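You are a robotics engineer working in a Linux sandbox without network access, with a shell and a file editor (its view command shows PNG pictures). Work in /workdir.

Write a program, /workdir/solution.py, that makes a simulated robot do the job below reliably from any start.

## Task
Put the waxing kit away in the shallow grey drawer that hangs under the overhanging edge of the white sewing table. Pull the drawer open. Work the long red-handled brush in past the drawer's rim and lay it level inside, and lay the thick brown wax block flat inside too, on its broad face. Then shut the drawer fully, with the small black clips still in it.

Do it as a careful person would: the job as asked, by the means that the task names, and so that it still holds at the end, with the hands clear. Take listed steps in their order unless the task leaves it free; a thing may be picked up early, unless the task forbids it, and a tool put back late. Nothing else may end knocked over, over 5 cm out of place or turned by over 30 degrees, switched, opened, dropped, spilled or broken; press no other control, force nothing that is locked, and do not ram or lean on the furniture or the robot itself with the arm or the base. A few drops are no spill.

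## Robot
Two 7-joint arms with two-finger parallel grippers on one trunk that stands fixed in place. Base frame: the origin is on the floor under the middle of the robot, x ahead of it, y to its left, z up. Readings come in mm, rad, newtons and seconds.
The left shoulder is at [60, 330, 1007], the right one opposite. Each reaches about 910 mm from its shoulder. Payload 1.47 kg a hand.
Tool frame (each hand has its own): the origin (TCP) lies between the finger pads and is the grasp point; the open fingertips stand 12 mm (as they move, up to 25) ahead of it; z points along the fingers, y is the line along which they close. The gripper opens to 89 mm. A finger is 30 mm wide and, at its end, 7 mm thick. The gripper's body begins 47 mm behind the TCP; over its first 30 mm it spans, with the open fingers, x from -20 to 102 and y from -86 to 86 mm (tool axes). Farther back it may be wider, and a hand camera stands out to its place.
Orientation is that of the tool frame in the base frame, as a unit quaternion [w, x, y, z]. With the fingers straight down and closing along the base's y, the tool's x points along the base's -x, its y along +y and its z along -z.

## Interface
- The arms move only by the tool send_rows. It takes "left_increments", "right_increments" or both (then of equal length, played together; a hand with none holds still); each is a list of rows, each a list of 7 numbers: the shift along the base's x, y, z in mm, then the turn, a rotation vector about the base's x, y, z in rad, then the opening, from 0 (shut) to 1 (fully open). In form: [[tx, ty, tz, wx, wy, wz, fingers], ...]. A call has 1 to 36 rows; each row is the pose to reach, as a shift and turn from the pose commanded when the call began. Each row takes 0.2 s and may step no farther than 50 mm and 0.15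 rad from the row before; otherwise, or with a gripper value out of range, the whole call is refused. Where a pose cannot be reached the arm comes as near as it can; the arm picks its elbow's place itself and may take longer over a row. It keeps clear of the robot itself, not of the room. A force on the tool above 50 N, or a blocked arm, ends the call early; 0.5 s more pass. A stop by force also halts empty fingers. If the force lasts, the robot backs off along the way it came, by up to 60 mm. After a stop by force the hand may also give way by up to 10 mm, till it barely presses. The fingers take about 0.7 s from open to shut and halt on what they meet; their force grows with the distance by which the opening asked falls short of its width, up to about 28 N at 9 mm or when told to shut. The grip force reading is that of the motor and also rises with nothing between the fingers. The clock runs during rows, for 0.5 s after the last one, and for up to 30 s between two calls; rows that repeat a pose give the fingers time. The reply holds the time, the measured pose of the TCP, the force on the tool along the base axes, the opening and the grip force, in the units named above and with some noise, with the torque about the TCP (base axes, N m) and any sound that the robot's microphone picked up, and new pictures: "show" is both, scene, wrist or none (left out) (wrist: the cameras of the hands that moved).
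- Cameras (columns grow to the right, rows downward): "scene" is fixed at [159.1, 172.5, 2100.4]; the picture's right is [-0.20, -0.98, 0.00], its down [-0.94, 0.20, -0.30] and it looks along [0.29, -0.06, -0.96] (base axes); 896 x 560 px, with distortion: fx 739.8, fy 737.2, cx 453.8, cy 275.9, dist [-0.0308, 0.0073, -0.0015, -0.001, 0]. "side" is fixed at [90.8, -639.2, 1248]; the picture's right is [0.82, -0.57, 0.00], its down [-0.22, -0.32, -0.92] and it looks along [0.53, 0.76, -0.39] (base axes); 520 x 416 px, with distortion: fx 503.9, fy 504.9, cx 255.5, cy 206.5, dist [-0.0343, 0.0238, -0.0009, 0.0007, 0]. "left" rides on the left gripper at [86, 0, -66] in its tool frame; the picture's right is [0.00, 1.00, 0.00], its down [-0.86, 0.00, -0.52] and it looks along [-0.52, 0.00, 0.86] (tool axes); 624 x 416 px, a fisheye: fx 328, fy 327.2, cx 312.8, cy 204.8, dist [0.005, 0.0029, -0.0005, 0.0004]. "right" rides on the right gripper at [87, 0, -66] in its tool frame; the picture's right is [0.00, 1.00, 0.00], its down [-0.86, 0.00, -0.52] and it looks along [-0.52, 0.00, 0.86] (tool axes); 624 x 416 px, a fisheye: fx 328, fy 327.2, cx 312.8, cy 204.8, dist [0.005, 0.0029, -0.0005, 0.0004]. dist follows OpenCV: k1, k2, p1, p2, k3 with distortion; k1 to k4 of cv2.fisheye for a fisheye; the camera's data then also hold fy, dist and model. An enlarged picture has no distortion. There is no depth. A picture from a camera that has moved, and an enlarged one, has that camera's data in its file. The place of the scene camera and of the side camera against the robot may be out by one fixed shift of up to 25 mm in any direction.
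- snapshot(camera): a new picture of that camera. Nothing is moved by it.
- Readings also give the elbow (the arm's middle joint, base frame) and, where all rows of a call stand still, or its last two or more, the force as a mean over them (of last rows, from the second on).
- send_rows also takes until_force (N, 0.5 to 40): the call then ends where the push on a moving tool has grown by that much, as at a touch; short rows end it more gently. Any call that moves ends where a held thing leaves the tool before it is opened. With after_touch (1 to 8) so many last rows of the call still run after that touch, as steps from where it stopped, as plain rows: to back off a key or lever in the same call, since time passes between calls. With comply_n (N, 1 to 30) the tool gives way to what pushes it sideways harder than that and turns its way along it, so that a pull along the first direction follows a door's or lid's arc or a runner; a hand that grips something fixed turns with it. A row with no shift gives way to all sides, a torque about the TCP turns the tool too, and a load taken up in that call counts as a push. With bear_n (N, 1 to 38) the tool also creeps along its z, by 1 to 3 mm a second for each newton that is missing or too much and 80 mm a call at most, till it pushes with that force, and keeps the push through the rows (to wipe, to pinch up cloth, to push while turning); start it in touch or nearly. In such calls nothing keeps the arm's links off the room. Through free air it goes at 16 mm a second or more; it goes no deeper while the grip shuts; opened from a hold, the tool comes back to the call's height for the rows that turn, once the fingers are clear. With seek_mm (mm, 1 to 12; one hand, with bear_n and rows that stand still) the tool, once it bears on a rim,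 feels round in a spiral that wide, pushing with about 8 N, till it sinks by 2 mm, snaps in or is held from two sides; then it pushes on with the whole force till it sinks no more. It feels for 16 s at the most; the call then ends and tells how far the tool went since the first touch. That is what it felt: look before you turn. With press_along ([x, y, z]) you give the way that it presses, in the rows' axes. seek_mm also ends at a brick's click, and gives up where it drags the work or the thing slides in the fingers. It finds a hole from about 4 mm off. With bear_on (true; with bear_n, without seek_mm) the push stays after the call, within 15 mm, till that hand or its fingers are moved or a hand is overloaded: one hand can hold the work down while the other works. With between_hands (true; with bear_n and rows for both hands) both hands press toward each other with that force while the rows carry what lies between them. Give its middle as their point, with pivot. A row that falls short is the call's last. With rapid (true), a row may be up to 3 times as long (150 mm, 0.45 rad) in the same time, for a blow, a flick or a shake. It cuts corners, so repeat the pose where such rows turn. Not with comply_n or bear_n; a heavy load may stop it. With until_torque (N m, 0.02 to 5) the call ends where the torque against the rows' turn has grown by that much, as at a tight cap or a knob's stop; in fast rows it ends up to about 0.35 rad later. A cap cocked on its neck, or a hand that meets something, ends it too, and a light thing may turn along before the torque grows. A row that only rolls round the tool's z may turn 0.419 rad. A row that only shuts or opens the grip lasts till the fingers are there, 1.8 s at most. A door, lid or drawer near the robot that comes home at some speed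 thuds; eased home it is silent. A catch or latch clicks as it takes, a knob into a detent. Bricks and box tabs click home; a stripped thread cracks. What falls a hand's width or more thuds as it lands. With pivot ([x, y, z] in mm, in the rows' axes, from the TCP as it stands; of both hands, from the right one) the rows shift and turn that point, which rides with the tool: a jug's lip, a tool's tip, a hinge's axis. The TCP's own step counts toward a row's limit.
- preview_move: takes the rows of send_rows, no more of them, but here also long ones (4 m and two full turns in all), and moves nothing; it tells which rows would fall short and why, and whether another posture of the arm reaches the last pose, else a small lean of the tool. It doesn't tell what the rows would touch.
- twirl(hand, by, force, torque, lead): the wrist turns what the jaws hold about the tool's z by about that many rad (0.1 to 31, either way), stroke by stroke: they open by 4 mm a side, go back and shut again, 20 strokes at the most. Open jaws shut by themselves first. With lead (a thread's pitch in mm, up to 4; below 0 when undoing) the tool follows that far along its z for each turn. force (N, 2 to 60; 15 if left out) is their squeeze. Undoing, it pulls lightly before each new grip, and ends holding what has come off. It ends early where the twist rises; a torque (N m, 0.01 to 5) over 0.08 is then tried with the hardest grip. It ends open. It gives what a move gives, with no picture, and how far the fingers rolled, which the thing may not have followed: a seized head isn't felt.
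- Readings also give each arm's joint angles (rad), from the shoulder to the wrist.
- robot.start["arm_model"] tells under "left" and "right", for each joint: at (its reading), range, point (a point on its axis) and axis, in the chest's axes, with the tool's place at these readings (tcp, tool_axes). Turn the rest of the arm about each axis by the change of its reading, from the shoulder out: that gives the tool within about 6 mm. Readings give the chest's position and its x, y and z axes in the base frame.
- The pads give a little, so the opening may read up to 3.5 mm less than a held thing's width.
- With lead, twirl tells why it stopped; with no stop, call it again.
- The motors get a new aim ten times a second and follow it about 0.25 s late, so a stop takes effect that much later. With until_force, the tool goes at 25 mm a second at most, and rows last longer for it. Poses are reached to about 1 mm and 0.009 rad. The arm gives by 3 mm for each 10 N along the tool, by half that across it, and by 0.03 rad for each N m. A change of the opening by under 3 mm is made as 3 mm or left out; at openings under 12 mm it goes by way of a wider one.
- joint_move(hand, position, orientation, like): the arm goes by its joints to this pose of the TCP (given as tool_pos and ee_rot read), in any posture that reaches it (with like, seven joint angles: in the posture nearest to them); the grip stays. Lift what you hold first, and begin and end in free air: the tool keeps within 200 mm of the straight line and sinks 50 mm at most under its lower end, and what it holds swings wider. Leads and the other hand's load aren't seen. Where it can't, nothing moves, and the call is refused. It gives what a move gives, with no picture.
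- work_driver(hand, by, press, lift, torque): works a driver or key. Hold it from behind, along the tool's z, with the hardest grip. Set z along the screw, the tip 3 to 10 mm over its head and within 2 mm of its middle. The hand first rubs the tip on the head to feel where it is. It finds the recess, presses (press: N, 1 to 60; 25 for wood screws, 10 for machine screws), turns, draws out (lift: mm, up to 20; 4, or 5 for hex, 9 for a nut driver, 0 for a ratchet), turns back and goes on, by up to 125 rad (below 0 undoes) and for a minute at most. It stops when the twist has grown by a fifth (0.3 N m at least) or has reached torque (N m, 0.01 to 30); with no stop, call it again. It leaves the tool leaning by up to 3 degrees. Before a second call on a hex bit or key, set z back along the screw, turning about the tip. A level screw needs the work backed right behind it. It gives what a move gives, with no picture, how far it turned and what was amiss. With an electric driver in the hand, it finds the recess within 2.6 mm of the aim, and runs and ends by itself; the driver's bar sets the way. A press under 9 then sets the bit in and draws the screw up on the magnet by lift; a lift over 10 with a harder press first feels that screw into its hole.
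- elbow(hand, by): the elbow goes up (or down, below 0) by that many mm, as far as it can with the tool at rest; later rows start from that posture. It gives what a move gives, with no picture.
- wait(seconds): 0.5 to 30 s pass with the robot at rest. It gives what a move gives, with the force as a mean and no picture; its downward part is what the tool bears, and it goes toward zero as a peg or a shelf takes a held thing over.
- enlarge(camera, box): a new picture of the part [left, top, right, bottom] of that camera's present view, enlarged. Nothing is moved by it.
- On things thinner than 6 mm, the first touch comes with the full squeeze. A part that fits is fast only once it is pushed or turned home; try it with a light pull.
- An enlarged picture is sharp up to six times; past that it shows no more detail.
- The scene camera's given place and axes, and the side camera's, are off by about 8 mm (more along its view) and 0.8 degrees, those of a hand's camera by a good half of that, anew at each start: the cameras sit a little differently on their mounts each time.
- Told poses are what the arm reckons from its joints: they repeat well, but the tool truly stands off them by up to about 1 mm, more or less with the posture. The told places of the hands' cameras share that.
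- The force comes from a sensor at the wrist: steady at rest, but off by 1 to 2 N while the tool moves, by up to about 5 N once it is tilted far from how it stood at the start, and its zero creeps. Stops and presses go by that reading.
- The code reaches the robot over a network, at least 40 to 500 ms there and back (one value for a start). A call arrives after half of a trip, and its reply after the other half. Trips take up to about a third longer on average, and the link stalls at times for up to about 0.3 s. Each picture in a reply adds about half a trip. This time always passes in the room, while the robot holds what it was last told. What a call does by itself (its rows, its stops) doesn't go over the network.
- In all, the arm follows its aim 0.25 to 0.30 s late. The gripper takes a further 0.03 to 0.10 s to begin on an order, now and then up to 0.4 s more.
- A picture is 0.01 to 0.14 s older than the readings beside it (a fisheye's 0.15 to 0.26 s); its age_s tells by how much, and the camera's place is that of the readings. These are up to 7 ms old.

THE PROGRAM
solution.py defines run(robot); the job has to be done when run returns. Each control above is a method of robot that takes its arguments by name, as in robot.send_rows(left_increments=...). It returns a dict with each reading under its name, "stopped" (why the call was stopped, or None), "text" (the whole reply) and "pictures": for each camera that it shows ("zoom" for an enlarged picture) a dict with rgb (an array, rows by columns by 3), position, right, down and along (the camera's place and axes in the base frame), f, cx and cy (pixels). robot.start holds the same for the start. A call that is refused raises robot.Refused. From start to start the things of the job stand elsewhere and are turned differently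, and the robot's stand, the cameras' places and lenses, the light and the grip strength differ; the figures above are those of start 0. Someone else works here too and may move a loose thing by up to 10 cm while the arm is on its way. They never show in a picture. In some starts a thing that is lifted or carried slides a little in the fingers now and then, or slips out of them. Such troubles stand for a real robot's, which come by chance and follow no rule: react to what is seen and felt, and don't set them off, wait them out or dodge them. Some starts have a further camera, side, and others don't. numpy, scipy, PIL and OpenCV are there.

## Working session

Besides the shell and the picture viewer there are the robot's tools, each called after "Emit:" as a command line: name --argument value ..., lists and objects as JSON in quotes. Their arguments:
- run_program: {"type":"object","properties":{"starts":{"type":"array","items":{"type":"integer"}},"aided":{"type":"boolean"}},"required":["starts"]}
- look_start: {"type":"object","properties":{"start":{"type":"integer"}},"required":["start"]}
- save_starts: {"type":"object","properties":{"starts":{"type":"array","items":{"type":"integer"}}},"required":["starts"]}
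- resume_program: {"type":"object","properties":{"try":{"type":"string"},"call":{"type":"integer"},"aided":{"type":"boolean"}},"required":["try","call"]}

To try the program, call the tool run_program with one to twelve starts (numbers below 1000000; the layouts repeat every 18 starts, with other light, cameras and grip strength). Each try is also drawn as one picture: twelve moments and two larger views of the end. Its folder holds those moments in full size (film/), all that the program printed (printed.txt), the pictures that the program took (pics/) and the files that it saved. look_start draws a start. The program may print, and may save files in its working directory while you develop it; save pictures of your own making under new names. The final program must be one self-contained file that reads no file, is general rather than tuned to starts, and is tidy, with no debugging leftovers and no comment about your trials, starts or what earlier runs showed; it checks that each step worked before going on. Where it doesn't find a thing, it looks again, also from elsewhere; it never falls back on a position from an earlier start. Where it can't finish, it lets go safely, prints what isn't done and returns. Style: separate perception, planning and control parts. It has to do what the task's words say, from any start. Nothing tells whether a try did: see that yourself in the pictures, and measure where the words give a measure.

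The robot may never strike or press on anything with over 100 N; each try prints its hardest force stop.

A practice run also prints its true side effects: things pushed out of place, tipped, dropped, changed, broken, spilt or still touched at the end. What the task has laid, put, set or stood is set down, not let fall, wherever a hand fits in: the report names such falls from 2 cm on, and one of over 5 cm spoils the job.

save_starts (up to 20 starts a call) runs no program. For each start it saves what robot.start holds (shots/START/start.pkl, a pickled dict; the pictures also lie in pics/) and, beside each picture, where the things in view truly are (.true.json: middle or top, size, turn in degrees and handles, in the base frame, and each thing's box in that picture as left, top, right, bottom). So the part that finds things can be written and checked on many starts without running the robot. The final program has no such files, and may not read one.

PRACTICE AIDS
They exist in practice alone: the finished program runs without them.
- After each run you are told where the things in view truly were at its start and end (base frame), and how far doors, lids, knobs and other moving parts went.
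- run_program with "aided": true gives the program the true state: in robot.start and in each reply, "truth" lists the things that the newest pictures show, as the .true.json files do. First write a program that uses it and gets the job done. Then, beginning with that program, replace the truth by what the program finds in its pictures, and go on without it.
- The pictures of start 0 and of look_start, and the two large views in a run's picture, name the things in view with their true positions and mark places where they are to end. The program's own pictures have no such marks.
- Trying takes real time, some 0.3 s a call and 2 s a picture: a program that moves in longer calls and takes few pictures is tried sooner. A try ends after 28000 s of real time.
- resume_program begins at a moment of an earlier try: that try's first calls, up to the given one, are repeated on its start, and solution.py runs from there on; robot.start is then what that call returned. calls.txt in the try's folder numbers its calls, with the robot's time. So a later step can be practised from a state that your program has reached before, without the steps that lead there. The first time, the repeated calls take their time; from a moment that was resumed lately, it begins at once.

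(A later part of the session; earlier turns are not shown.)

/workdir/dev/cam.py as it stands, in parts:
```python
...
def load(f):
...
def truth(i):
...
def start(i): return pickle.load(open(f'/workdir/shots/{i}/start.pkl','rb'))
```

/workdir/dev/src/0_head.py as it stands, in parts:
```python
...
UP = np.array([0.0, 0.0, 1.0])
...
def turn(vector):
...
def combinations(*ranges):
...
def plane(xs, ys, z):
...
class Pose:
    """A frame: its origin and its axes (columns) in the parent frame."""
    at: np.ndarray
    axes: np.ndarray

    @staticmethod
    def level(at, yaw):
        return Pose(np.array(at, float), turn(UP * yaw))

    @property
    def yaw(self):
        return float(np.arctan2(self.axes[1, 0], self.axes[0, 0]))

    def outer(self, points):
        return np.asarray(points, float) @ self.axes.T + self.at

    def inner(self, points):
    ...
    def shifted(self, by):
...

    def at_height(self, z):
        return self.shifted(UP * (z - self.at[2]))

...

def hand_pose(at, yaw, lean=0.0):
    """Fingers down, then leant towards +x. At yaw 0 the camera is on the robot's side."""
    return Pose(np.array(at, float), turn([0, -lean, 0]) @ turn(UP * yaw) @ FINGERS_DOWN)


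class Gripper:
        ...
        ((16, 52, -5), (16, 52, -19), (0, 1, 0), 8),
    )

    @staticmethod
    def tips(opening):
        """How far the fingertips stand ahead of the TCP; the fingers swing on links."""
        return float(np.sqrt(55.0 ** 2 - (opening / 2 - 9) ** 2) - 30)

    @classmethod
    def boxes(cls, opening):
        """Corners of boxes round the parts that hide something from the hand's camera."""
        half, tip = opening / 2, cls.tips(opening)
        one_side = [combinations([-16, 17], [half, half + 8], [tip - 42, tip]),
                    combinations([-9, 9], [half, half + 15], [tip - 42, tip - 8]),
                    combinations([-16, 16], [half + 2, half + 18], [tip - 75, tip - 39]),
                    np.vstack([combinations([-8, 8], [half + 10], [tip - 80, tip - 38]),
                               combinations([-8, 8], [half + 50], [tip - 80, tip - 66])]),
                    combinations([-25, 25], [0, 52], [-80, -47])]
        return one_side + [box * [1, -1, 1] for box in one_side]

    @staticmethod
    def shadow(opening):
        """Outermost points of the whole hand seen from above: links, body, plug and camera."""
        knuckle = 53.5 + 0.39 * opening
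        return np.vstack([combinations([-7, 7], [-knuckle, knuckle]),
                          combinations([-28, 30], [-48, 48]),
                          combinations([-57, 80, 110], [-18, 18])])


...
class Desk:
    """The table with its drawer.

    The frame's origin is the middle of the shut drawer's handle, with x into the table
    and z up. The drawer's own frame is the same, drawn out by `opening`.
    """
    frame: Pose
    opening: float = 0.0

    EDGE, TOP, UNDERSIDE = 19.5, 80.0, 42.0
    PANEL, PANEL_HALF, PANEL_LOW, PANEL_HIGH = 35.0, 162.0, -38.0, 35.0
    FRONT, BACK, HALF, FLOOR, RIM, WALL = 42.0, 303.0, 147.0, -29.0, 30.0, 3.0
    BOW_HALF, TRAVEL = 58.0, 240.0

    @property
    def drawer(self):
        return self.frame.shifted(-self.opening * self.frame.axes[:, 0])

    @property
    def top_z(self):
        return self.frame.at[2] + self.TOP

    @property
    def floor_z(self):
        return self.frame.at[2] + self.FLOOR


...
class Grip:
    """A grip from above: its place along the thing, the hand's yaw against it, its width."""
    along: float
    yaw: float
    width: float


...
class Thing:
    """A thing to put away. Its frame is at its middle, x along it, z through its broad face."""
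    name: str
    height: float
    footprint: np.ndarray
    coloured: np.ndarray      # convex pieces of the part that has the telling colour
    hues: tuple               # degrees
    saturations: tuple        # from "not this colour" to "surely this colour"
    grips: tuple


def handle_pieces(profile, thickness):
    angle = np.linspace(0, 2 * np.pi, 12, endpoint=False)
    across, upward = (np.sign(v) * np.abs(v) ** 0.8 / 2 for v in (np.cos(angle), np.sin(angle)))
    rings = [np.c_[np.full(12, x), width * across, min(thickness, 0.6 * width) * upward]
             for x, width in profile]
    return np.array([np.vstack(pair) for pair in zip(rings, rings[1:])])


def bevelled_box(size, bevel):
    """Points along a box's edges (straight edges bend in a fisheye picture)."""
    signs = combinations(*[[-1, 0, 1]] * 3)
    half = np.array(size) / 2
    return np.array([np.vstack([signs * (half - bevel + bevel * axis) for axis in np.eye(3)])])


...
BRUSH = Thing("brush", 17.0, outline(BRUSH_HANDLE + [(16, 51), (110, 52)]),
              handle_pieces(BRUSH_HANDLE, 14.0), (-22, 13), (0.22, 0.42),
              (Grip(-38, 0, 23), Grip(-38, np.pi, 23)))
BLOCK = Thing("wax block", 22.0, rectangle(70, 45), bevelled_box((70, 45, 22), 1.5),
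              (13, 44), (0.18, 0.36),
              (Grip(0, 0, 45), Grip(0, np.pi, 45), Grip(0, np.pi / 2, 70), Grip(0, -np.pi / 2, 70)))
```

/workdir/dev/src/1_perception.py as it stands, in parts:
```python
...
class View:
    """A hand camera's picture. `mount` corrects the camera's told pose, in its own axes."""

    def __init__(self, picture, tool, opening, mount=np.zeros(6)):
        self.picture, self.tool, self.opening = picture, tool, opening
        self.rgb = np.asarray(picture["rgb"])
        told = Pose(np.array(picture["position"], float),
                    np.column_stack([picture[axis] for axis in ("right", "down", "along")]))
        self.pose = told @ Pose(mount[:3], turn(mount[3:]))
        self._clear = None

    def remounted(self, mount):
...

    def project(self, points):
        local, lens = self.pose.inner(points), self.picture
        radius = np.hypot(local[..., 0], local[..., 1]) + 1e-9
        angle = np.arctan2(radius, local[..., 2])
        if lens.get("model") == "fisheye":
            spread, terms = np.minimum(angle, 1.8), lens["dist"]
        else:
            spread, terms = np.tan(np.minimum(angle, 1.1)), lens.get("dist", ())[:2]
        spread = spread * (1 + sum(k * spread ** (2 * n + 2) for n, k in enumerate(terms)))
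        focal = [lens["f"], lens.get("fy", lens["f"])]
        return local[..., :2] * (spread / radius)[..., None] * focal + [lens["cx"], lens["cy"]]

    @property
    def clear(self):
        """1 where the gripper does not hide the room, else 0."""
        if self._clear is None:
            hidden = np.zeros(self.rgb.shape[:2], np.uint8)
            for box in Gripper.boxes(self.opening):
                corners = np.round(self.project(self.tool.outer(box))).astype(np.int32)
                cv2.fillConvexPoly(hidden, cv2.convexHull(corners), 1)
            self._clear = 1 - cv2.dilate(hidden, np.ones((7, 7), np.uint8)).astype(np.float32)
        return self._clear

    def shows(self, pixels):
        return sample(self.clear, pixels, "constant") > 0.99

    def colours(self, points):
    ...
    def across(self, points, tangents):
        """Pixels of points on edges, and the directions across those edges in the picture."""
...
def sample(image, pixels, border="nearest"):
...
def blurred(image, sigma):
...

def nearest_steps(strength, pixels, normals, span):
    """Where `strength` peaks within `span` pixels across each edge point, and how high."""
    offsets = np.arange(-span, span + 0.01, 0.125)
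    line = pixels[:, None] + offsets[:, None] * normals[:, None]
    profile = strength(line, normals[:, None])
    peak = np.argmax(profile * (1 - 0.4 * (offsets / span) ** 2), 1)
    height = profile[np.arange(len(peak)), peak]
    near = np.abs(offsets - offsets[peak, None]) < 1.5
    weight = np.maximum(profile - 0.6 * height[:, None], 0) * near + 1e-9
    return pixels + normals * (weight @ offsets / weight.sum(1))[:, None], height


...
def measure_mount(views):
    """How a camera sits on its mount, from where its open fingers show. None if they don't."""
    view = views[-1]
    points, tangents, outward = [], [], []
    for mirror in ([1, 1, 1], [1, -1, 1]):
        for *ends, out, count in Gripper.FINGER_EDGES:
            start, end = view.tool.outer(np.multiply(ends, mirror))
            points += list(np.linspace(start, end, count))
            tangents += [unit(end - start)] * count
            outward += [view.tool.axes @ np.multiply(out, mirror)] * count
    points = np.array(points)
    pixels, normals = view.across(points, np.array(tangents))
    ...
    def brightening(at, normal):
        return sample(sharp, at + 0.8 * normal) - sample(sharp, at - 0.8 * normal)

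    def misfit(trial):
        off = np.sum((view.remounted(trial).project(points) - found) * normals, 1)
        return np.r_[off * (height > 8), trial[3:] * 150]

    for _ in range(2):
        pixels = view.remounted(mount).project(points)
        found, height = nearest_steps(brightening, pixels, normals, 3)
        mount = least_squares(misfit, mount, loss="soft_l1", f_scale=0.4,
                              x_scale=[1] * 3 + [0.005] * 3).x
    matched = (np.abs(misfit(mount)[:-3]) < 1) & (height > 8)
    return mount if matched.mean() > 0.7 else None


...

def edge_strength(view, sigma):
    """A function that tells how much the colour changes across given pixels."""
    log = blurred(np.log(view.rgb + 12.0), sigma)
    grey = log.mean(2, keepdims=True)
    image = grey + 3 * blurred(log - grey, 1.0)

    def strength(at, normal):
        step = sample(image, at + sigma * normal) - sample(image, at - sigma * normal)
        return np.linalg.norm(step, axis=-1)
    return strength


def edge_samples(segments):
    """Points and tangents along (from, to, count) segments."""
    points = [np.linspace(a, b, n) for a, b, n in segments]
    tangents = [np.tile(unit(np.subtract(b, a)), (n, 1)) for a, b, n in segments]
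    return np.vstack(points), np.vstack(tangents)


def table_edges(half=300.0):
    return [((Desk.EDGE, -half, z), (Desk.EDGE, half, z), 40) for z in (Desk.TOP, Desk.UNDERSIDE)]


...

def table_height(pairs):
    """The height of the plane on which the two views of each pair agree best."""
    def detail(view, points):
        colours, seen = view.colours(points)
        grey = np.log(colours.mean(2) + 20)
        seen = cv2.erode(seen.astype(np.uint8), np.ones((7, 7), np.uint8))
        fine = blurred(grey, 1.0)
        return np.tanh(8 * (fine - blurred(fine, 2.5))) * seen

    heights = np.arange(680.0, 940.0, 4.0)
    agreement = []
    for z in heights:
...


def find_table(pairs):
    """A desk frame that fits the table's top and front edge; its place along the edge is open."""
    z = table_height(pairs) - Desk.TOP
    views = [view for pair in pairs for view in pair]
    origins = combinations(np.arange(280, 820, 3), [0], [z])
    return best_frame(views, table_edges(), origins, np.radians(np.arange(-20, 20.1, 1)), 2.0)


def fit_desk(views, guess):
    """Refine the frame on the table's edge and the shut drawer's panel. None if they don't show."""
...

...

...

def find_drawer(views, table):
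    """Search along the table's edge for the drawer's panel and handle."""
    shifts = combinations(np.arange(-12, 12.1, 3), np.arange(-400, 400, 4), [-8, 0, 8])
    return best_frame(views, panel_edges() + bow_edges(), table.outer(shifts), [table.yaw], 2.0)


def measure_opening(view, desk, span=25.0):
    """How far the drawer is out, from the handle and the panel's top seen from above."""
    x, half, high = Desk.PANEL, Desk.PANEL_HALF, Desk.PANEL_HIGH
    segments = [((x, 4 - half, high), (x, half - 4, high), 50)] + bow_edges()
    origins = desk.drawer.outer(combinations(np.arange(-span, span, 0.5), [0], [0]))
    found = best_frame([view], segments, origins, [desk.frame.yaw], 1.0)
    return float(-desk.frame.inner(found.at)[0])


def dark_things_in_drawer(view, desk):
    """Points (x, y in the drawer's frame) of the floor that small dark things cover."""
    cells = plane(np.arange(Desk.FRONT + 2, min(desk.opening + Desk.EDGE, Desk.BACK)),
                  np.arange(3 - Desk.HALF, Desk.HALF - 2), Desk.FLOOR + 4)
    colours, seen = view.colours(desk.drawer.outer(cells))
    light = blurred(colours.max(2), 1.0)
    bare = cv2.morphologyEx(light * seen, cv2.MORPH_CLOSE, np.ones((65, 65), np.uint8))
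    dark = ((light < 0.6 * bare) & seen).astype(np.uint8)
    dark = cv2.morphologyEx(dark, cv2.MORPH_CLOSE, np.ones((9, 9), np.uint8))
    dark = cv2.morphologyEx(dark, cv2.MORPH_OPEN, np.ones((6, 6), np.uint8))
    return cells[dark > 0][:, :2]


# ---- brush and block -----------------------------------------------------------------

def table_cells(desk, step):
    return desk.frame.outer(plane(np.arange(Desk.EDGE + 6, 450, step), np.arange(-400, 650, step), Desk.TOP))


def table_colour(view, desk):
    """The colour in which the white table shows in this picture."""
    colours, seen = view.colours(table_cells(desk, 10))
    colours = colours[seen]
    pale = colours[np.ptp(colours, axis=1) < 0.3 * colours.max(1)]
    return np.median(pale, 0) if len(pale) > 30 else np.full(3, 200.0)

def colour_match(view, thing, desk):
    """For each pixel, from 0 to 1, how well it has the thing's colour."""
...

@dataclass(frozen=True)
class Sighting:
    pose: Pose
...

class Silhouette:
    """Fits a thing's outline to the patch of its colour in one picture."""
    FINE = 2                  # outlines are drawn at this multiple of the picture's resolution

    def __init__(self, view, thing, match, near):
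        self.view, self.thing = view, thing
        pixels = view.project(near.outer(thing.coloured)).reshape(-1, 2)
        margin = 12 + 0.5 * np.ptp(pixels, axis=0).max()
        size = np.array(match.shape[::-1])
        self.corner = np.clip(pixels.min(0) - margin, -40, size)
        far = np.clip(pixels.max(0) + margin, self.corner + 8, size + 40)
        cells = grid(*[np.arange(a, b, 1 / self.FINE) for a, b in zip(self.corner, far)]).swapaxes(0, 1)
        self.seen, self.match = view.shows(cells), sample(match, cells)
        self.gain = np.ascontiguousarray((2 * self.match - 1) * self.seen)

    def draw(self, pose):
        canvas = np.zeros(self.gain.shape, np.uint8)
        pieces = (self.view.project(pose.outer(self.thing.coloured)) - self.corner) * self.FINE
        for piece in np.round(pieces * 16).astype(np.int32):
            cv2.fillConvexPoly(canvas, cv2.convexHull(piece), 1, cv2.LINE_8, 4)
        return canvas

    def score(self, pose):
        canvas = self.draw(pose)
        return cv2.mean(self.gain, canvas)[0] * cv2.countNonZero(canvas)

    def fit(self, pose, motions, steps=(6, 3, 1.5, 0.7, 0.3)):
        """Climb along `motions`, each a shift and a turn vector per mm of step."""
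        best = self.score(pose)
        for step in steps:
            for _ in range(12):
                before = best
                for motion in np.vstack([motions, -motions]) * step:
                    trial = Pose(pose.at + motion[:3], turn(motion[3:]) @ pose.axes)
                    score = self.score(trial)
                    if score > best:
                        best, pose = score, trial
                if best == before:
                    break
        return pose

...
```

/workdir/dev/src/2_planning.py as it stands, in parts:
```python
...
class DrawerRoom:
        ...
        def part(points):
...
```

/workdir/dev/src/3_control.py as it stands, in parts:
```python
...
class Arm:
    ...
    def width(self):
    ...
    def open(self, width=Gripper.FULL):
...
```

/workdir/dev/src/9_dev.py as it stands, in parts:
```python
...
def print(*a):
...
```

View /workdir/pics/a.png

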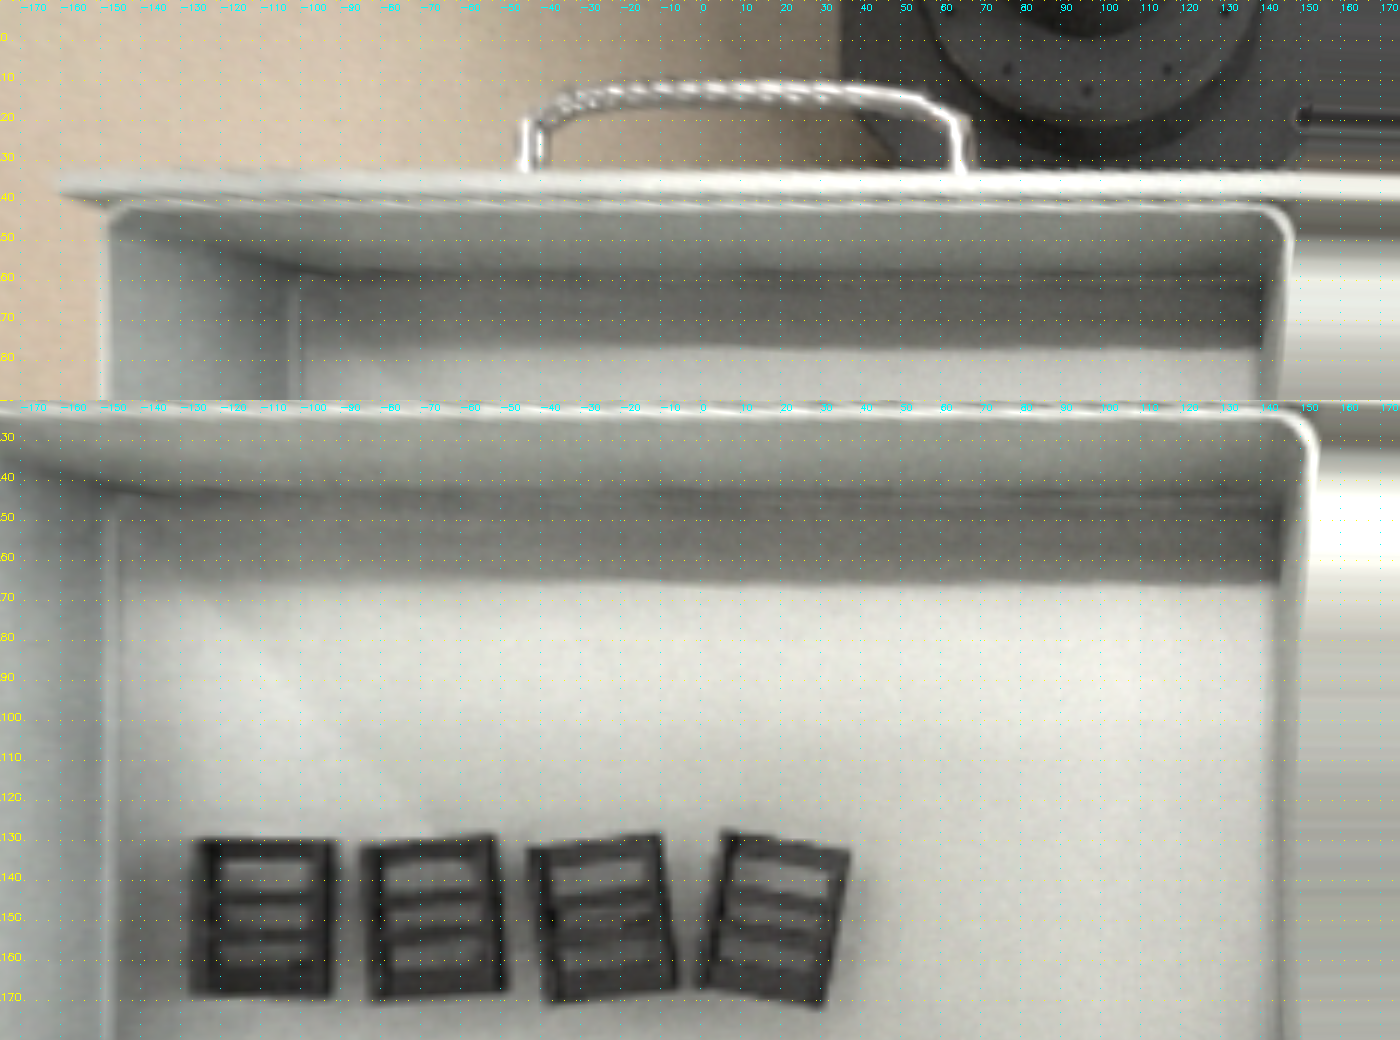

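```bash
cd /workdir && cp -r dev/src dev/src_v1 && python3 - <<'EOF'
p='dev/src/0_head.py'; s=open(p).read()
s=s.replace('''    def at_height(self, z):''','''    def moved(self, motion):
        """Shifted by the first three numbers, and turned on the spot by the last three."""
        return Pose(self.at + motion[:3], turn(motion[3:]) @ self.axes)

    def at_height(self, z):''')
s=s.replace('''    def outer(self, points):''','''    @property
    def tilt(self):
        return float(np.arccos(min(1.0, abs(self.axes[2, 2]))))

    def outer(self, points):''')
s=s.replace('''def hand_pose(at''','''ORIGIN = Pose(np.zeros(3), np.eye(3))


def hand_pose(at''')
a=s.index('    @staticmethod\n    def shadow'); b=s.index('@dataclass(frozen=True)\nclass Desk')
s=s[:a]+'''    @classmethod
    def skin(cls, opening):
        """Points along the outer edges of fingers, links, body, plug and camera."""
        half, tip, knuckle = opening / 2, cls.tips(opening), 53.5 + 0.39 * opening
        lines = ([(0, half, tip), (16, half, tip), (16, half + 7, tip), (-16, half + 7, tip), (-16, half, tip)],
                 [(9, half + 14, tip - 8), (-9, half + 14, tip - 8)],
                 *([(x, half + 14, tip - 8), (x, half + 18, tip - 40), (x, half + 33, tip - 57),
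                    (x, knuckle, -52), (x, knuckle, -90)] for x in (-9, 9)),
                 *([(x, half + 8, tip), (x, half + 8, tip - 40), (x, half + 18, -47)] for x in (-16, 16)),
                 *([(x, 0, -47), (x, 48, -47), (x, 48, -130)] for x in (-28, 30)),
                 [(30, 18, -55), (102, 18, -47), (110, 18, -70), (110, 18, -100)],
                 [(-57, 18, -80), (-57, 18, -130)])
        points = np.vstack([np.linspace(a, b, int(np.linalg.norm(np.subtract(a, b)) / 12) + 2)
                            for line in lines for a, b in zip(line, line[1:])])
        return np.unique(np.vstack([points, points * [1, -1, 1]]), axis=0)


'''+s[b:]
s=s.replace('''    EDGE, TOP, UNDERSIDE = 19.5, 80.0, 42.0
    PANEL, PANEL_HALF, PANEL_LOW, PANEL_HIGH = 35.0, 162.0, -38.0, 35.0
    FRONT, BACK, HALF, FLOOR, RIM, WALL = 42.0, 303.0, 147.0, -29.0, 30.0, 3.0
    BOW_HALF, TRAVEL = 58.0, 240.0
''','''    EDGE, TOP, BEVEL, UNDERSIDE = 25.7, 80.0, 2.5, 40.0
    PANEL, PANEL_HALF, PANEL_LOW, PANEL_HIGH = 35.7, 160.7, -39.6, 37.5
    FRONT, BACK, HALF, FLOOR, RIM = 43.0, 303.0, 147.0, -29.0, 31.0
    BOW_HALF, TRAVEL = 59.0, 240.0
''')
s=s.replace('''    @property
    def floor_z(self):''','''    @property
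    def uncovered(self):
        """Where the table's edge hangs over the drawer, in the drawer's frame."""
        return self.opening + self.EDGE

    @property
    def floor_z(self):''')
s=s.replace('''    """A grip from above: its place along the thing, the hand's yaw against it, its width."""
    along: float
    yaw: float
    width: float
''','''    """A grip from above: its place along the thing, the hand's yaw against it, and its width.

    With a pitch, the fingers point towards the camera's side, which gives the arm more reach.
    """
    along: float
    yaw: float
    width: float
    pitch: float = 0.0
''')
s=s.replace('''    """Points along a box's edges (straight edges bend in a fisheye picture)."""
    signs = combinations(*[[-1, 0, 1]] * 3)''','''    signs = combinations(*[[-1, 1]] * 3)''')
open(p,'w').write(s)

p='dev/src/1_perception.py'; s=open(p).read()
s=s.replace('''    def __init__(self, picture, tool, opening, mount=np.zeros(6)):
        self.picture, self.tool, self.opening = picture, tool, opening
''','''    def __init__(self, picture, tool, opening, mount):
        self.picture, self.tool, self.opening, self.mount = picture, tool, opening, mount
''')
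s=s.replace("told @ Pose(mount[:3], turn(mount[3:]))","told @ mount")
s=s.replace('''    def project(self, points):''','''    def swivelled(self, by):
        """With the camera turned about the fingers, which then still show where they did."""
        fingers = self.pose.inner(self.tool.at)
        return self.remounted(self.mount @ Pose(fingers - turn(by) @ fingers, turn(by)))

    def project(self, points):''')
s=s.replace("view.remounted(trial).project","view.remounted(ORIGIN.moved(trial)).project").replace("view.remounted(mount).project","view.remounted(ORIGIN.moved(mount)).project")
s=s.replace("    view = views[-1]\n","    view = views[-1].remounted(ORIGIN)\n").replace("return mount if matched.mean()","return ORIGIN.moved(mount) if matched.mean()")
a=s.index('def edge_strength'); b=s.index('def edge_samples')
s=s[:a]+'''class Edges:
    """How the colour changes across given pixels of a picture."""

    def __init__(self, view, sigma):
        log = blurred(np.log(view.rgb + 12.0), sigma)
        grey = log.mean(2, keepdims=True)
        self.image, self.sigma = grey + 3 * blurred(log - grey, 1.0), sigma

    def step(self, at, normal):
        return sample(self.image, at + self.sigma * normal) - sample(self.image, at - self.sigma * normal)

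    def strength(self, at, normal):
        return np.linalg.norm(self.step(at, normal), axis=-1)


'''+s[b:]
a=s.index('def table_edges'); b=s.index('def table_height')
s=s[:a]+'''def by_segment(values, segments):
    """Split values of edge samples (second axis) into those of each segment."""
    return np.split(values, np.cumsum([count for _, _, count in segments])[:-1], 1)


def crosswise(x, z, half, count=40):
    return (x, -half, z), (x, half, z), count


TABLE_EDGES = [crosswise(Desk.EDGE, z, 280) for z in (Desk.TOP - Desk.BEVEL, Desk.UNDERSIDE)]
PANEL_EDGES = [crosswise(Desk.PANEL, Desk.PANEL_LOW, Desk.PANEL_HALF - 4)] + [
    ((Desk.PANEL, y, Desk.PANEL_LOW + 3), (Desk.PANEL, y, 12), 16) for y in (-Desk.PANEL_HALF, Desk.PANEL_HALF)]
BOW_EDGES = [((12, y + side, 0), (30, y + side, 0), 5) for y in (-Desk.BOW_HALF, Desk.BOW_HALF) for side in (-4, 4)]
RIM_EDGES = [crosswise(Desk.PANEL, Desk.PANEL_HIGH, 130), crosswise(Desk.FRONT, Desk.RIM, 130)]


def best_frame(views, segments, origins, yaws, sigma):
    """The level frame, out of all origins and yaws, whose segments lie best on even edges."""
    points, tangents = edge_samples(segments)
    scores = np.zeros((len(yaws), len(origins)))
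    for view in views:
        edges = Edges(view, sigma)
        for row, yaw in zip(scores, yaws):
            axes = turn(UP * yaw)
            pixels, normals = view.across(origins[:, None] + points @ axes.T, tangents @ axes.T)
            steps = np.tanh(edges.step(pixels, normals) / 0.12) * view.shows(pixels)[..., None]
            row += sum(np.linalg.norm(part.sum(1), axis=1) for part in by_segment(steps, segments))
    k, n = np.unravel_index(np.argmax(scores), scores.shape)
    return Pose.level(origins[n], yaws[k])


'''+s[b:]
s=s.replace("best_frame(views, table_edges(), origins","best_frame(views, TABLE_EDGES, origins")
s=s.replace('''def find_table(pairs):
    """A desk frame that fits the table's top and front edge; its place along the edge is open."""
    z = table_height(pairs) - Desk.TOP
    views = [view for pair in pairs for view in pair]
''','''def find_table(left, right):
    """From two views of each camera, a desk frame whose place along the table's edge is open."""
    z = table_height([left, right, *zip(left, right)]) - Desk.TOP
    views = left + right
''')
a=s.index('def fit_desk'); b=s.index('# ---- brush and block')
s=s[:a]+'''def find_drawer(views, table):
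    """Search along the table's edge for the shut drawer's panel and handle."""
    near = table.outer(combinations(np.arange(-18, 18.1, 2), [0], np.arange(-18, 18.1, 2)))
    table = best_frame(views, TABLE_EDGES, near, table.yaw + np.radians([-1, -0.5, 0, 0.5, 1]), 2.0)
    along = table.outer(combinations(np.arange(-6, 6.1, 3), np.arange(-400, 400, 3), [0]))
    return best_frame(views, PANEL_EDGES + BOW_EDGES, along, [table.yaw], 2.0)


def fit_desk(cameras, guess):
    """Refine the desk's frame together with the aim of each camera (a list of its views).

    Returns the frame and the cameras' mounts, or None if table and shut drawer don't show there.
    """
    segments = TABLE_EDGES + PANEL_EDGES
    points, tangents = edge_samples(segments)
    pictures = [(view.shows, Edges(view, 0.9)) for views in cameras for view in views]
    state = np.r_[guess.at, guess.yaw, np.zeros(3 * len(cameras))]

    def unpack(trial):
        aimed = [view.swivelled(by) for views, by in zip(cameras, trial[4:].reshape(-1, 3)) for view in views]
        return Pose.level(trial[:3], trial[3]), aimed

    def misfit(trial):
        frame, aimed = unpack(trial)
        return np.array([np.sum((view.project(frame.outer(points)) - found) * normals, 1) * usable
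                         for view, (found, normals, usable) in zip(aimed, matches)])

    for span in (9, 6, 4, 2.5):
        (frame, aimed), matches = unpack(state), []
        for view, (shows, edges) in zip(aimed, pictures):
            pixels, normals = view.across(frame.outer(points), tangents @ frame.axes.T)
            found, height = nearest_steps(edges.strength, pixels, normals, span)
            matches.append((found, normals, shows(pixels) & shows(found) & (height > 0.04)))
        state = least_squares(lambda trial: np.r_[misfit(trial).ravel(), 150 * trial[4:]], state,
                              loss="cauchy", f_scale=span / 5, x_scale="jac").x
    matched = (np.abs(misfit(state)) < 1.0) & np.array([usable for *_, usable in matches])
    if min(part.mean(1).max() for part in by_segment(matched, segments)) < 0.6:
        return None
    mounts = [views[0].swivelled(by).mount for views, by in zip(cameras, state[4:].reshape(-1, 3))]
    return unpack(state)[0], mounts


def measure_opening(view, desk, segments):
    """How far the drawer is out, near what it is thought to be, by these edges of it."""
    origins = desk.drawer.outer(combinations(np.arange(-30, min(30, desk.opening + 6), 0.5), [0], [0]))
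    found = best_frame([view], segments, origins, [desk.frame.yaw], 1.0)
    return float(-desk.frame.inner(found.at)[0])


def find_clips(view, desk):
    """Points (x, y in the drawer's frame) of the drawer's floor that dark things cover."""
    cells = plane(np.arange(Desk.FRONT + 2, desk.uncovered), np.arange(3 - Desk.HALF, Desk.HALF - 2), Desk.FLOOR + 4)
    colours, seen = view.colours(desk.drawer.outer(cells))
    light = blurred(colours.max(2), 1.0)
    # The walls' shadows run along whole rows and columns.
    bare = np.outer(np.percentile(light, 80, 1), np.percentile(light, 80, 0)) / np.percentile(light, 80)
    dark = ((light < 0.6 * bare) & seen).astype(np.uint8)
    return cells[tidied(dark, 9, 8) > 0][:, :2]


'''+s[b:]
s=s.replace('''def nearest_steps(''','''def tidied(mask, gaps, specks):
    """The mask with gaps closed and specks removed, both up to so many cells wide."""
    mask = cv2.morphologyEx(mask.astype(np.uint8), cv2.MORPH_CLOSE, np.ones((gaps, gaps), np.uint8))
    return cv2.morphologyEx(mask, cv2.MORPH_OPEN, np.ones((specks, specks), np.uint8))


def nearest_steps(''')
s=s.replace('''    dark = ((light < 0.6 * bare) & seen).astype(np.uint8)
    return cells[tidied(dark, 9, 8) > 0][:, :2]''','''    return cells[tidied((light < 0.6 * bare) & seen, 9, 9) > 0][:, :2]''')
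a=s.index('class Silhouette')
s=s[:a]+'''class Silhouette:
    """Compares a thing's outline with its colour in one picture, both cast on a level plane."""
    CELL = 0.7

    def __init__(self, view, thing, match, centre, radius=105):
        self.eye, self.thing = view.pose.at, thing
        self.corner = centre - [radius, radius, 0]
        offsets = np.arange(0, 2 * radius, self.CELL)
        pixels = view.project(self.corner + plane(offsets, offsets, 0))
        self.seen, self.match = view.shows(pixels), sample(match, pixels)

    def draw(self, pose):
        rays = pose.outer(self.thing.coloured) - self.eye
        cast = self.eye + rays * (self.corner[2] - self.eye[2]) / np.minimum(rays[..., 2:], -10)
        canvas = np.zeros(self.seen.shape, np.uint8)
        for piece in np.round((cast - self.corner)[..., 1::-1] * 16 / self.CELL).astype(np.int32):
            cv2.fillConvexPoly(canvas, cv2.convexHull(piece), 1, cv2.LINE_8, 4)
        return canvas

    def misfit(self, pose, blur):
        return blurred((self.draw(pose) - self.match) * self.seen, blur / self.CELL)[::2, ::2].ravel()

    def best_shift(self, pose):
        """The score and pose where the outline, shifted along the plane, covers the colour best."""
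        coarse = 4
        inside = self.draw(pose)[::coarse, ::coarse].astype(np.float32)
        pattern = 1.5 * inside - 0.5 * cv2.dilate(inside, np.ones((5, 5), np.uint8))
        gain = ((2 * self.match - 1) * self.seen)[::coarse, ::coarse]
        scores = cv2.filter2D(gain, -1, pattern, borderType=cv2.BORDER_CONSTANT)
        cell = np.array(np.unravel_index(np.argmax(scores), scores.shape)) - np.array(scores.shape) // 2
        return float(scores.max()), pose.shifted(np.r_[cell * coarse * self.CELL, 0])

    def judge(self, pose):
        inside = self.draw(pose)
        ring = (cv2.dilate(inside, np.ones((17, 17), np.uint8)) > inside) & self.seen
        shown = (inside > 0) & self.seen
        if not shown.any() or not ring.any():
            return 0.0, 0.0
        return self.match[shown].mean() - self.match[ring].mean(), shown.sum() / inside.sum()


# Ways in which a thing may move: a shift and a turn vector each, of about a millimetre's effect.
FREELY = np.diag([1, 1, 1, 0.04, 0.025, 0.025])
ON_A_PLANE = FREELY[[0, 1, 5]]


def fit_outline(views, matches, thing, pose, motions):
    """Move the thing from a guess, in the given ways, until its outline fits in all views."""
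    middle = pose.outer(thing.coloured.mean((0, 1)))
    silhouettes = [Silhouette(view, thing, match, middle) for view, match in zip(views, matches)]

    def misfit(motion):
        return np.concatenate([silhouette.misfit(pose.moved(motion), blur) for silhouette in silhouettes])

    for blur in (4.0, 1.5):
        for _ in range(10):
            slopes = np.array([misfit(motion) - misfit(-motion) for motion in motions]) / 2
            step = np.linalg.solve(slopes @ slopes.T + 0.03 * np.eye(len(motions)), -slopes @ misfit(np.zeros(6)))
            pose = pose.moved(step @ motions / max(1, np.abs(step).max() / 6))
            if np.abs(step).max() < 0.1 * blur:
                break
    return Sighting(pose, *np.mean([silhouette.judge(pose) for silhouette in silhouettes], 0))


def find_lying(view, match, thing, surface):
    """Sightings of the thing lying flat on a surface (a grid of points 2 mm apart), the best first."""
    cells = surface + UP * thing.height / 2
    count, labels = cv2.connectedComponents(
        tidied(sample(match * view.clear, view.project(cells), "constant") > 0.5, 3, 5))
    middle = thing.coloured.mean((0, 1))
    sightings = []
    for patch in (cells[labels == label] for label in range(1, count)):
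        if not 150 < len(patch) < 6000:
            continue
        silhouette = Silhouette(view, thing, match, patch.mean(0), 140)
        guesses = [silhouette.best_shift(Pose.level(patch.mean(0) - turn(UP * yaw) @ middle, yaw))
                   for yaw in np.arange(0, thing.period, np.radians(10))]
        guesses = [pose for _, pose in sorted(guesses, key=lambda guess: -guess[0])]
        rivals = [pose for pose in guesses if thing.apart(pose, guesses[0]) > 45]
        sightings += [fit_outline([view], [match], thing, pose, ON_A_PLANE) for pose in guesses[:1] + rivals[:1]]
    return sorted(sightings, key=lambda sighting: -sighting.quality * min(1.0, 0.4 + sighting.in_view))


def find_on_table(view, thing, desk):
    return find_lying(view, colour_match(view, thing, desk), thing, table_cells(desk, 2))


def find_in_drawer(views, thing, desk):
    """The best sighting of the thing in the drawer, however it lies there, or None."""
    floor = desk.drawer.outer(plane(np.arange(0, desk.uncovered + 30, 2), np.arange(-190, 190, 2), Desk.FLOOR))
    matches = [colour_match(view, thing, desk) for view in views]
    guesses = [found.pose for view, match in zip(views, matches) for found in find_lying(view, match, thing, floor)[:1]]
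    sightings = [fit_outline(views, matches, thing, guess @ rest, FREELY) for guess in guesses for rest in thing.rests]
    return max(sightings, key=lambda sighting: sighting.quality, default=None)


def find_near(view, thing, desk, expected, motions=ON_A_PLANE):
    return fit_outline([view], [colour_match(view, thing, desk)], thing, expected, motions)


def find_in_hand(view, thing, desk, expected):
    """The held thing, which may have slid or tipped between the pads."""
    x, y, z = view.tool.axes.T
    still = np.zeros(3)
    motions = np.array([[*x, *still], [*y, *still], [*z, *still], [*still, *y * 0.025], [*still, *z * 0.025]])
    return find_near(view, thing, desk, expected, motions)


def clutter_on_table(view, desk):
    """Points (base frame) where something dark or strongly coloured hides the table's top."""
    cells = table_cells(desk, 4)
    colours, seen = view.colours(cells)
    colours = colours / table_colour(view, desk)
    return cells[tidied((colours.min(2) < 0.55 * np.clip(colours.max(2), 0.7, None)) & seen, 1, 3) > 0]
'''
open(p,'w').write(s)

p='dev/src/0_head.py'; s=open(p).read()
s=s.replace('''    grips: tuple

''','''    grips: tuple
    period: float = 2 * np.pi     # the turn after which it looks the same again
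    rests: tuple = (ORIGIN,)      # the ways in which it can come to rest, against lying flat

    def turn_between(self, start, end):
        """The least turn that takes the thing from one pose's yaw to the other's."""
        return (end.yaw - start.yaw + self.period / 2) % self.period - self.period / 2

    def apart(self, first, second):
        """How far two of its poses differ, a degree counting as a millimetre."""
        return max(np.linalg.norm((first.at - second.at)[:2]), np.degrees(abs(self.turn_between(first, second))))

''')
s=s.replace('''Grip(0, -np.pi / 2, 70)))''','''Grip(0, -np.pi / 2, 70)),
              np.pi, (ORIGIN, ORIGIN.moved([0, 0, 11.5, np.pi / 2, 0, 0]), ORIGIN.moved([0, 0, 24, 0, np.pi / 2, 0])))''')
open(p,'w').write(s)
EOF
cat > dev/off.py <<'EOF'
import pickle, sys, time, glob, os
for p in ('0_head','1_perception','2_planning'):
    exec(open(f'/workdir/dev/src/{p}.py').read())
np.set_printoptions(linewidth=200,suppress=True,precision=2)
HANDLES=[(605,-50),(605,-100),(555,-50),(605,-50),(555,-50),(605,-50),(505,-100),(555,-100),(605,0),(555,-50),(505,100),(605,-100),(555,0),(555,-150),(555,-50),(555,-50),(405,0),(505,0)]
def truedesk(run,opening=238): return Desk(Pose.level([*HANDLES[int(run.split('start')[1])%18],740],0),opening)
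def views(run,first=False):
    V=pickle.load(open(f'/workdir/runs/{run}/views.pkl','rb'))
    mounts={}
    for d in (V[::-1] if first else V):
        if np.any(d['mount']): mounts[d['side']]=ORIGIN.moved(d['mount'])
    out=[]
    sw=None if first else pickle.load(open('/workdir/dev/sw.pkl','rb')).get(run)
    for d in V:
        v=View(d['picture'],Pose(d['at'],d['axes']),d['opening'],mounts.get(d['side'],ORIGIN))
        if sw is not None: v=v.swivelled(sw[3:] if d['side']=='right' else sw[:3])
        v.truth={t['name']:t for t in (d['truth'] or [])}; v.side=d['side']; v.call=d['call']; v.tag=d.get('tag'); out.append(v)
    return out
NAME={BRUSH:'paint brush',BLOCK:'leather wax block'}
def truepose(v,thing):
    t=v.truth.get(NAME[thing]); return t and Pose.level(t['centre'],np.radians(t.get('yaw') or 0))
def draw(view, pts, scale=2, col=(0,255,0), img=None):
    if img is None: img=cv2.resize(view.rgb[...,::-1].copy(),None,fx=scale,fy=scale,interpolation=cv2.INTER_CUBIC)
    for p in view.project(np.reshape(pts,(-1,3))):
        cv2.circle(img,tuple(np.round((p+.5)*scale-.5).astype(int).tolist()),1,col,-1)
    return img
def mont(ims,cols,scale=1,out='/workdir/pics/a.png'):
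    h=max(i.shape[0] for i in ims); w=max(i.shape[1] for i in ims)
    ims=[cv2.copyMakeBorder(np.ascontiguousarray(i),0,h-i.shape[0],0,w-i.shape[1],0) for i in ims]
    while len(ims)%cols: ims.append(ims[0]*0)
    cv2.imwrite(out,cv2.resize(np.vstack([np.hstack(ims[i:i+cols]) for i in range(0,len(ims),cols)]),None,fx=scale,fy=scale,interpolation=cv2.INTER_AREA))
def P(p): return "<%.1f %.1f %.1f @%.1f/%.1f>"%(*p.at,np.degrees(p.yaw),np.degrees(p.tilt))
def err(thing,p,t): return "[%5.1f %5.1f %5.1f @%5.1f/%4.1f]"%(*(p.at-t.at),np.degrees(thing.turn_between(t,p)),np.degrees(p.tilt))
EOF
cat > dev/t.py <<'EOF'
exec(open('dev/off.py').read())
for run in sorted(os.listdir('runs'))[4:]:
    V=views(run,True); D=truedesk(run); t=time.time()
    table=find_table(V[0:2],V[2:4]); g=find_drawer(V[:6],table)
    r=fit_desk([[V[0],V[1],V[4]],[V[2],V[3],V[5]]],g)
    print(run,P(table),g.at-D.frame.at,r and (r[0].at-D.frame.at,round(np.degrees(r[0].yaw),2)),round(time.time()-t,1))
for run in ('009_start0','009_start6','009_start13'):
    V=views(run); D=truedesk(run)
    c=find_clips(V[6],D); print(measure_opening(V[6],D,RIM_EDGES),len(c),c.min(0),c.max(0),[measure_opening(V[k],truedesk(run,0),PANEL_EDGES) for k in (4,5)])
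    for k,v in enumerate(V[7:15]):
        t=time.time(); f=find_on_table(v,BRUSH,D)
        if f: print(run,k+7,err(BRUSH,f[0].pose,truepose(v,BRUSH)),[round(float(s.quality),2) for s in f],round(time.time()-t,1))
EOF
python3 dev/t.py
```

```text
008_start0 <604.0 0.0 740.0 @0.0/0.0> [ 3. -2. -4.] (array([ 1.69, -0.02, -0.78]), np.float64(0.25)) 6.6
008_start10 <502.0 0.0 744.0 @0.0/0.0> [ 1. -2. -2.] (array([ 1.22, -0.95, -0.1 ]), np.float64(-0.01)) 6.1
008_start13 <556.0 0.0 740.0 @0.0/0.0> [ 3.  2. -4.] (array([ 0.83,  0.24, -0.73]), np.float64(-0.11)) 5.8
008_start14 <550.0 0.0 744.0 @0.0/0.0> [-1. -2.  0.] (array([0.52, 0.37, 0.01]), np.float64(-0.12)) 5.7
008_start16 <403.0 0.0 744.0 @0.0/0.0> [ -1.   2. -10.] (array([ 3.57, -3.54, -2.03]), np.float64(-0.12)) 5.4
008_start6 <508.0 0.0 732.0 @0.0/0.0> [-1. -6. -2.] (array([ 0.91,  0.13, -0.1 ]), np.float64(0.01)) 5.6
009_start0 <601.0 0.0 744.0 @0.0/0.0> [ 2. -2. -4.] (array([ 0.84,  0.33, -1.09]), np.float64(0.25)) 5.6
009_start13 <550.0 0.0 744.0 @0.0/0.0> [ 3.  2. -4.] (array([ 0.49,  1.11, -0.49]), np.float64(-0.24)) 5.7
009_start6 <505.0 0.0 736.0 @0.0/0.0> [-2. -6. -2.] (array([ 0.37,  1.37, -0.09]), np.float64(0.25)) 5.3
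238.0 6386 [ 129. -127.] [171.  37.] [1.0, -0.0]
009_start0 7 [  0.4  -0.0   0.5 @  0.1/ 0.0] [0.89, 0.62, 0.34, 0.31] 0.3
009_start0 8 [ -0.8   0.6   0.5 @  0.2/ 0.0] [0.91, 0.59] 0.1
009_start0 9 [  0.2   0.1   0.5 @  0.2/ 0.0] [0.9, 0.62, 0.33, 0.3] 0.3
009_start0 10 [ -0.3  -2.1   0.5 @  0.2/ 0.0] [0.92, 0.64] 0.1
009_start0 11 [ -0.3  -1.8   0.5 @  0.2/ 0.0] [0.9, 0.64] 0.1
009_start0 14 [545.3  58.7 108.5 @-105.4/ 0.0] [0.3, 0.24] 0.2
237.5 5893 [ 131. -126.] [170.  36.] [1.0, -0.0]
009_start6 7 [ -1.6  -4.3   0.5 @  0.4/ 0.0] [0.86, 0.67, 0.34, 0.3] 0.3
009_start6 8 [ -0.3  -3.3   0.5 @  0.1/ 0.0] [0.93, 0.64] 0.1
009_start6 9 [  0.3  -2.4   0.5 @ -0.3/ 0.0] [0.92, 0.66] 0.1
009_start6 10 [ -0.8  -2.9   0.5 @ -0.0/ 0.0] [0.86, 0.66, 0.34, 0.3] 0.3
009_start6 11 [ -0.7   0.1   0.5 @  0.1/ 0.0] [0.92, 0.6] 0.1
009_start6 12 [ -0.6  -2.9   0.5 @  0.0/ 0.0] [0.86, 0.66, 0.34, 0.29] 0.3
009_start6 13 [ -0.7  -0.3   0.5 @  0.2/ 0.0] [0.92, 0.6] 0.1
009_start6 14 [ -0.6  -3.1   0.5 @ -0.0/ 0.0] [0.86, 0.65, 0.35, 0.3] 0.3
238.5 6098 [ 130. -126.] [170.  37.] [-2.5, -1.5]
009_start13 7 [  0.5   1.1   0.5 @  0.1/ 0.0] [0.91, 0.61, 0.33, 0.3] 0.3
009_start13 8 [ -0.1   0.2   0.5 @  0.2/ 0.0] [0.92, 0.6] 0.1
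009_start13 9 [ -0.9   0.8   0.5 @  0.1/ 0.0] [0.91, 0.59] 0.1
009_start13 10 [  0.5   1.1   0.5 @  0.1/ 0.0] [0.91, 0.6, 0.33, 0.29] 0.3
009_start13 11 [ -0.3  -0.0   0.5 @  0.1/ 0.0] [0.91, 0.6] 0.1
009_start13 12 [ -0.5   0.7   0.5 @  0.1/ 0.0] [0.91, 0.58] 0.1
009_start13 13 [  0.6   1.0   0.5 @  0.0/ 0.0] [0.91, 0.61, 0.32, 0.3] 0.3
009_start13 14 [ -0.1   0.2   0.5 @  0.1/ 0.0] [0.92, 0.6] 0.1
```

```bash
cd /workdir && cat > dev/t.py <<'EOF'
exec(open('dev/off.py').read())
V=views('009_start0'); D=truedesk('009_start0'); W=views('009_start6'); X=views('009_start13')
ims=[]
for v,d in ((V[11],D),(V[12],D),(W[9],truedesk('009_start6')),(X[9],truedesk('009_start13')),(V[7],D),(V[13],D)):
    t=truepose(v,BRUSH).shifted(UP*.4); m=colour_match(v,BRUSH,d)
    cells=t.outer(plane(np.arange(-125,35,.25),np.arange(-35,35,.25),0))
    img=v.colours(cells)[0][...,::-1].astype(np.uint8).copy()
    S=Silhouette(v,BRUSH,m,t.outer([-40,0,0])); dr=S.draw(t).astype(np.float32)
    idx=(cells-S.corner)[...,:2]/S.CELL; mask=(map_coordinates(dr,[idx[...,0],idx[...,1]],order=1)>.5).astype(np.uint8)
    cv2.drawContours(img,cv2.findContours(mask,cv2.RETR_LIST,1)[0],-1,(0,255,0),1)
    mm=(sample(m*v.clear,v.project(cells))>.5).astype(np.uint8); cv2.drawContours(img,cv2.findContours(mm,cv2.RETR_LIST,1)[0],-1,(255,255,0),1)
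    for x in range(-120,35,10): cv2.putText(img,'_%d'%x,(0,int((x+125)*4)),0,.35,(0,255,255))
    ims.append(img); print(t.inner(v.pose.at))
mont(ims,6)
EOF
python3 dev/t.py
```

```text
[ 41.16   0.07 120.64]
[41.17  0.55 88.56]
[ 30.21 -20.82 124.03]
[-139.67    1.06  112.34]
[  1.32 119.3  295.74]
[ 93.65 -24.31 345.15]
```

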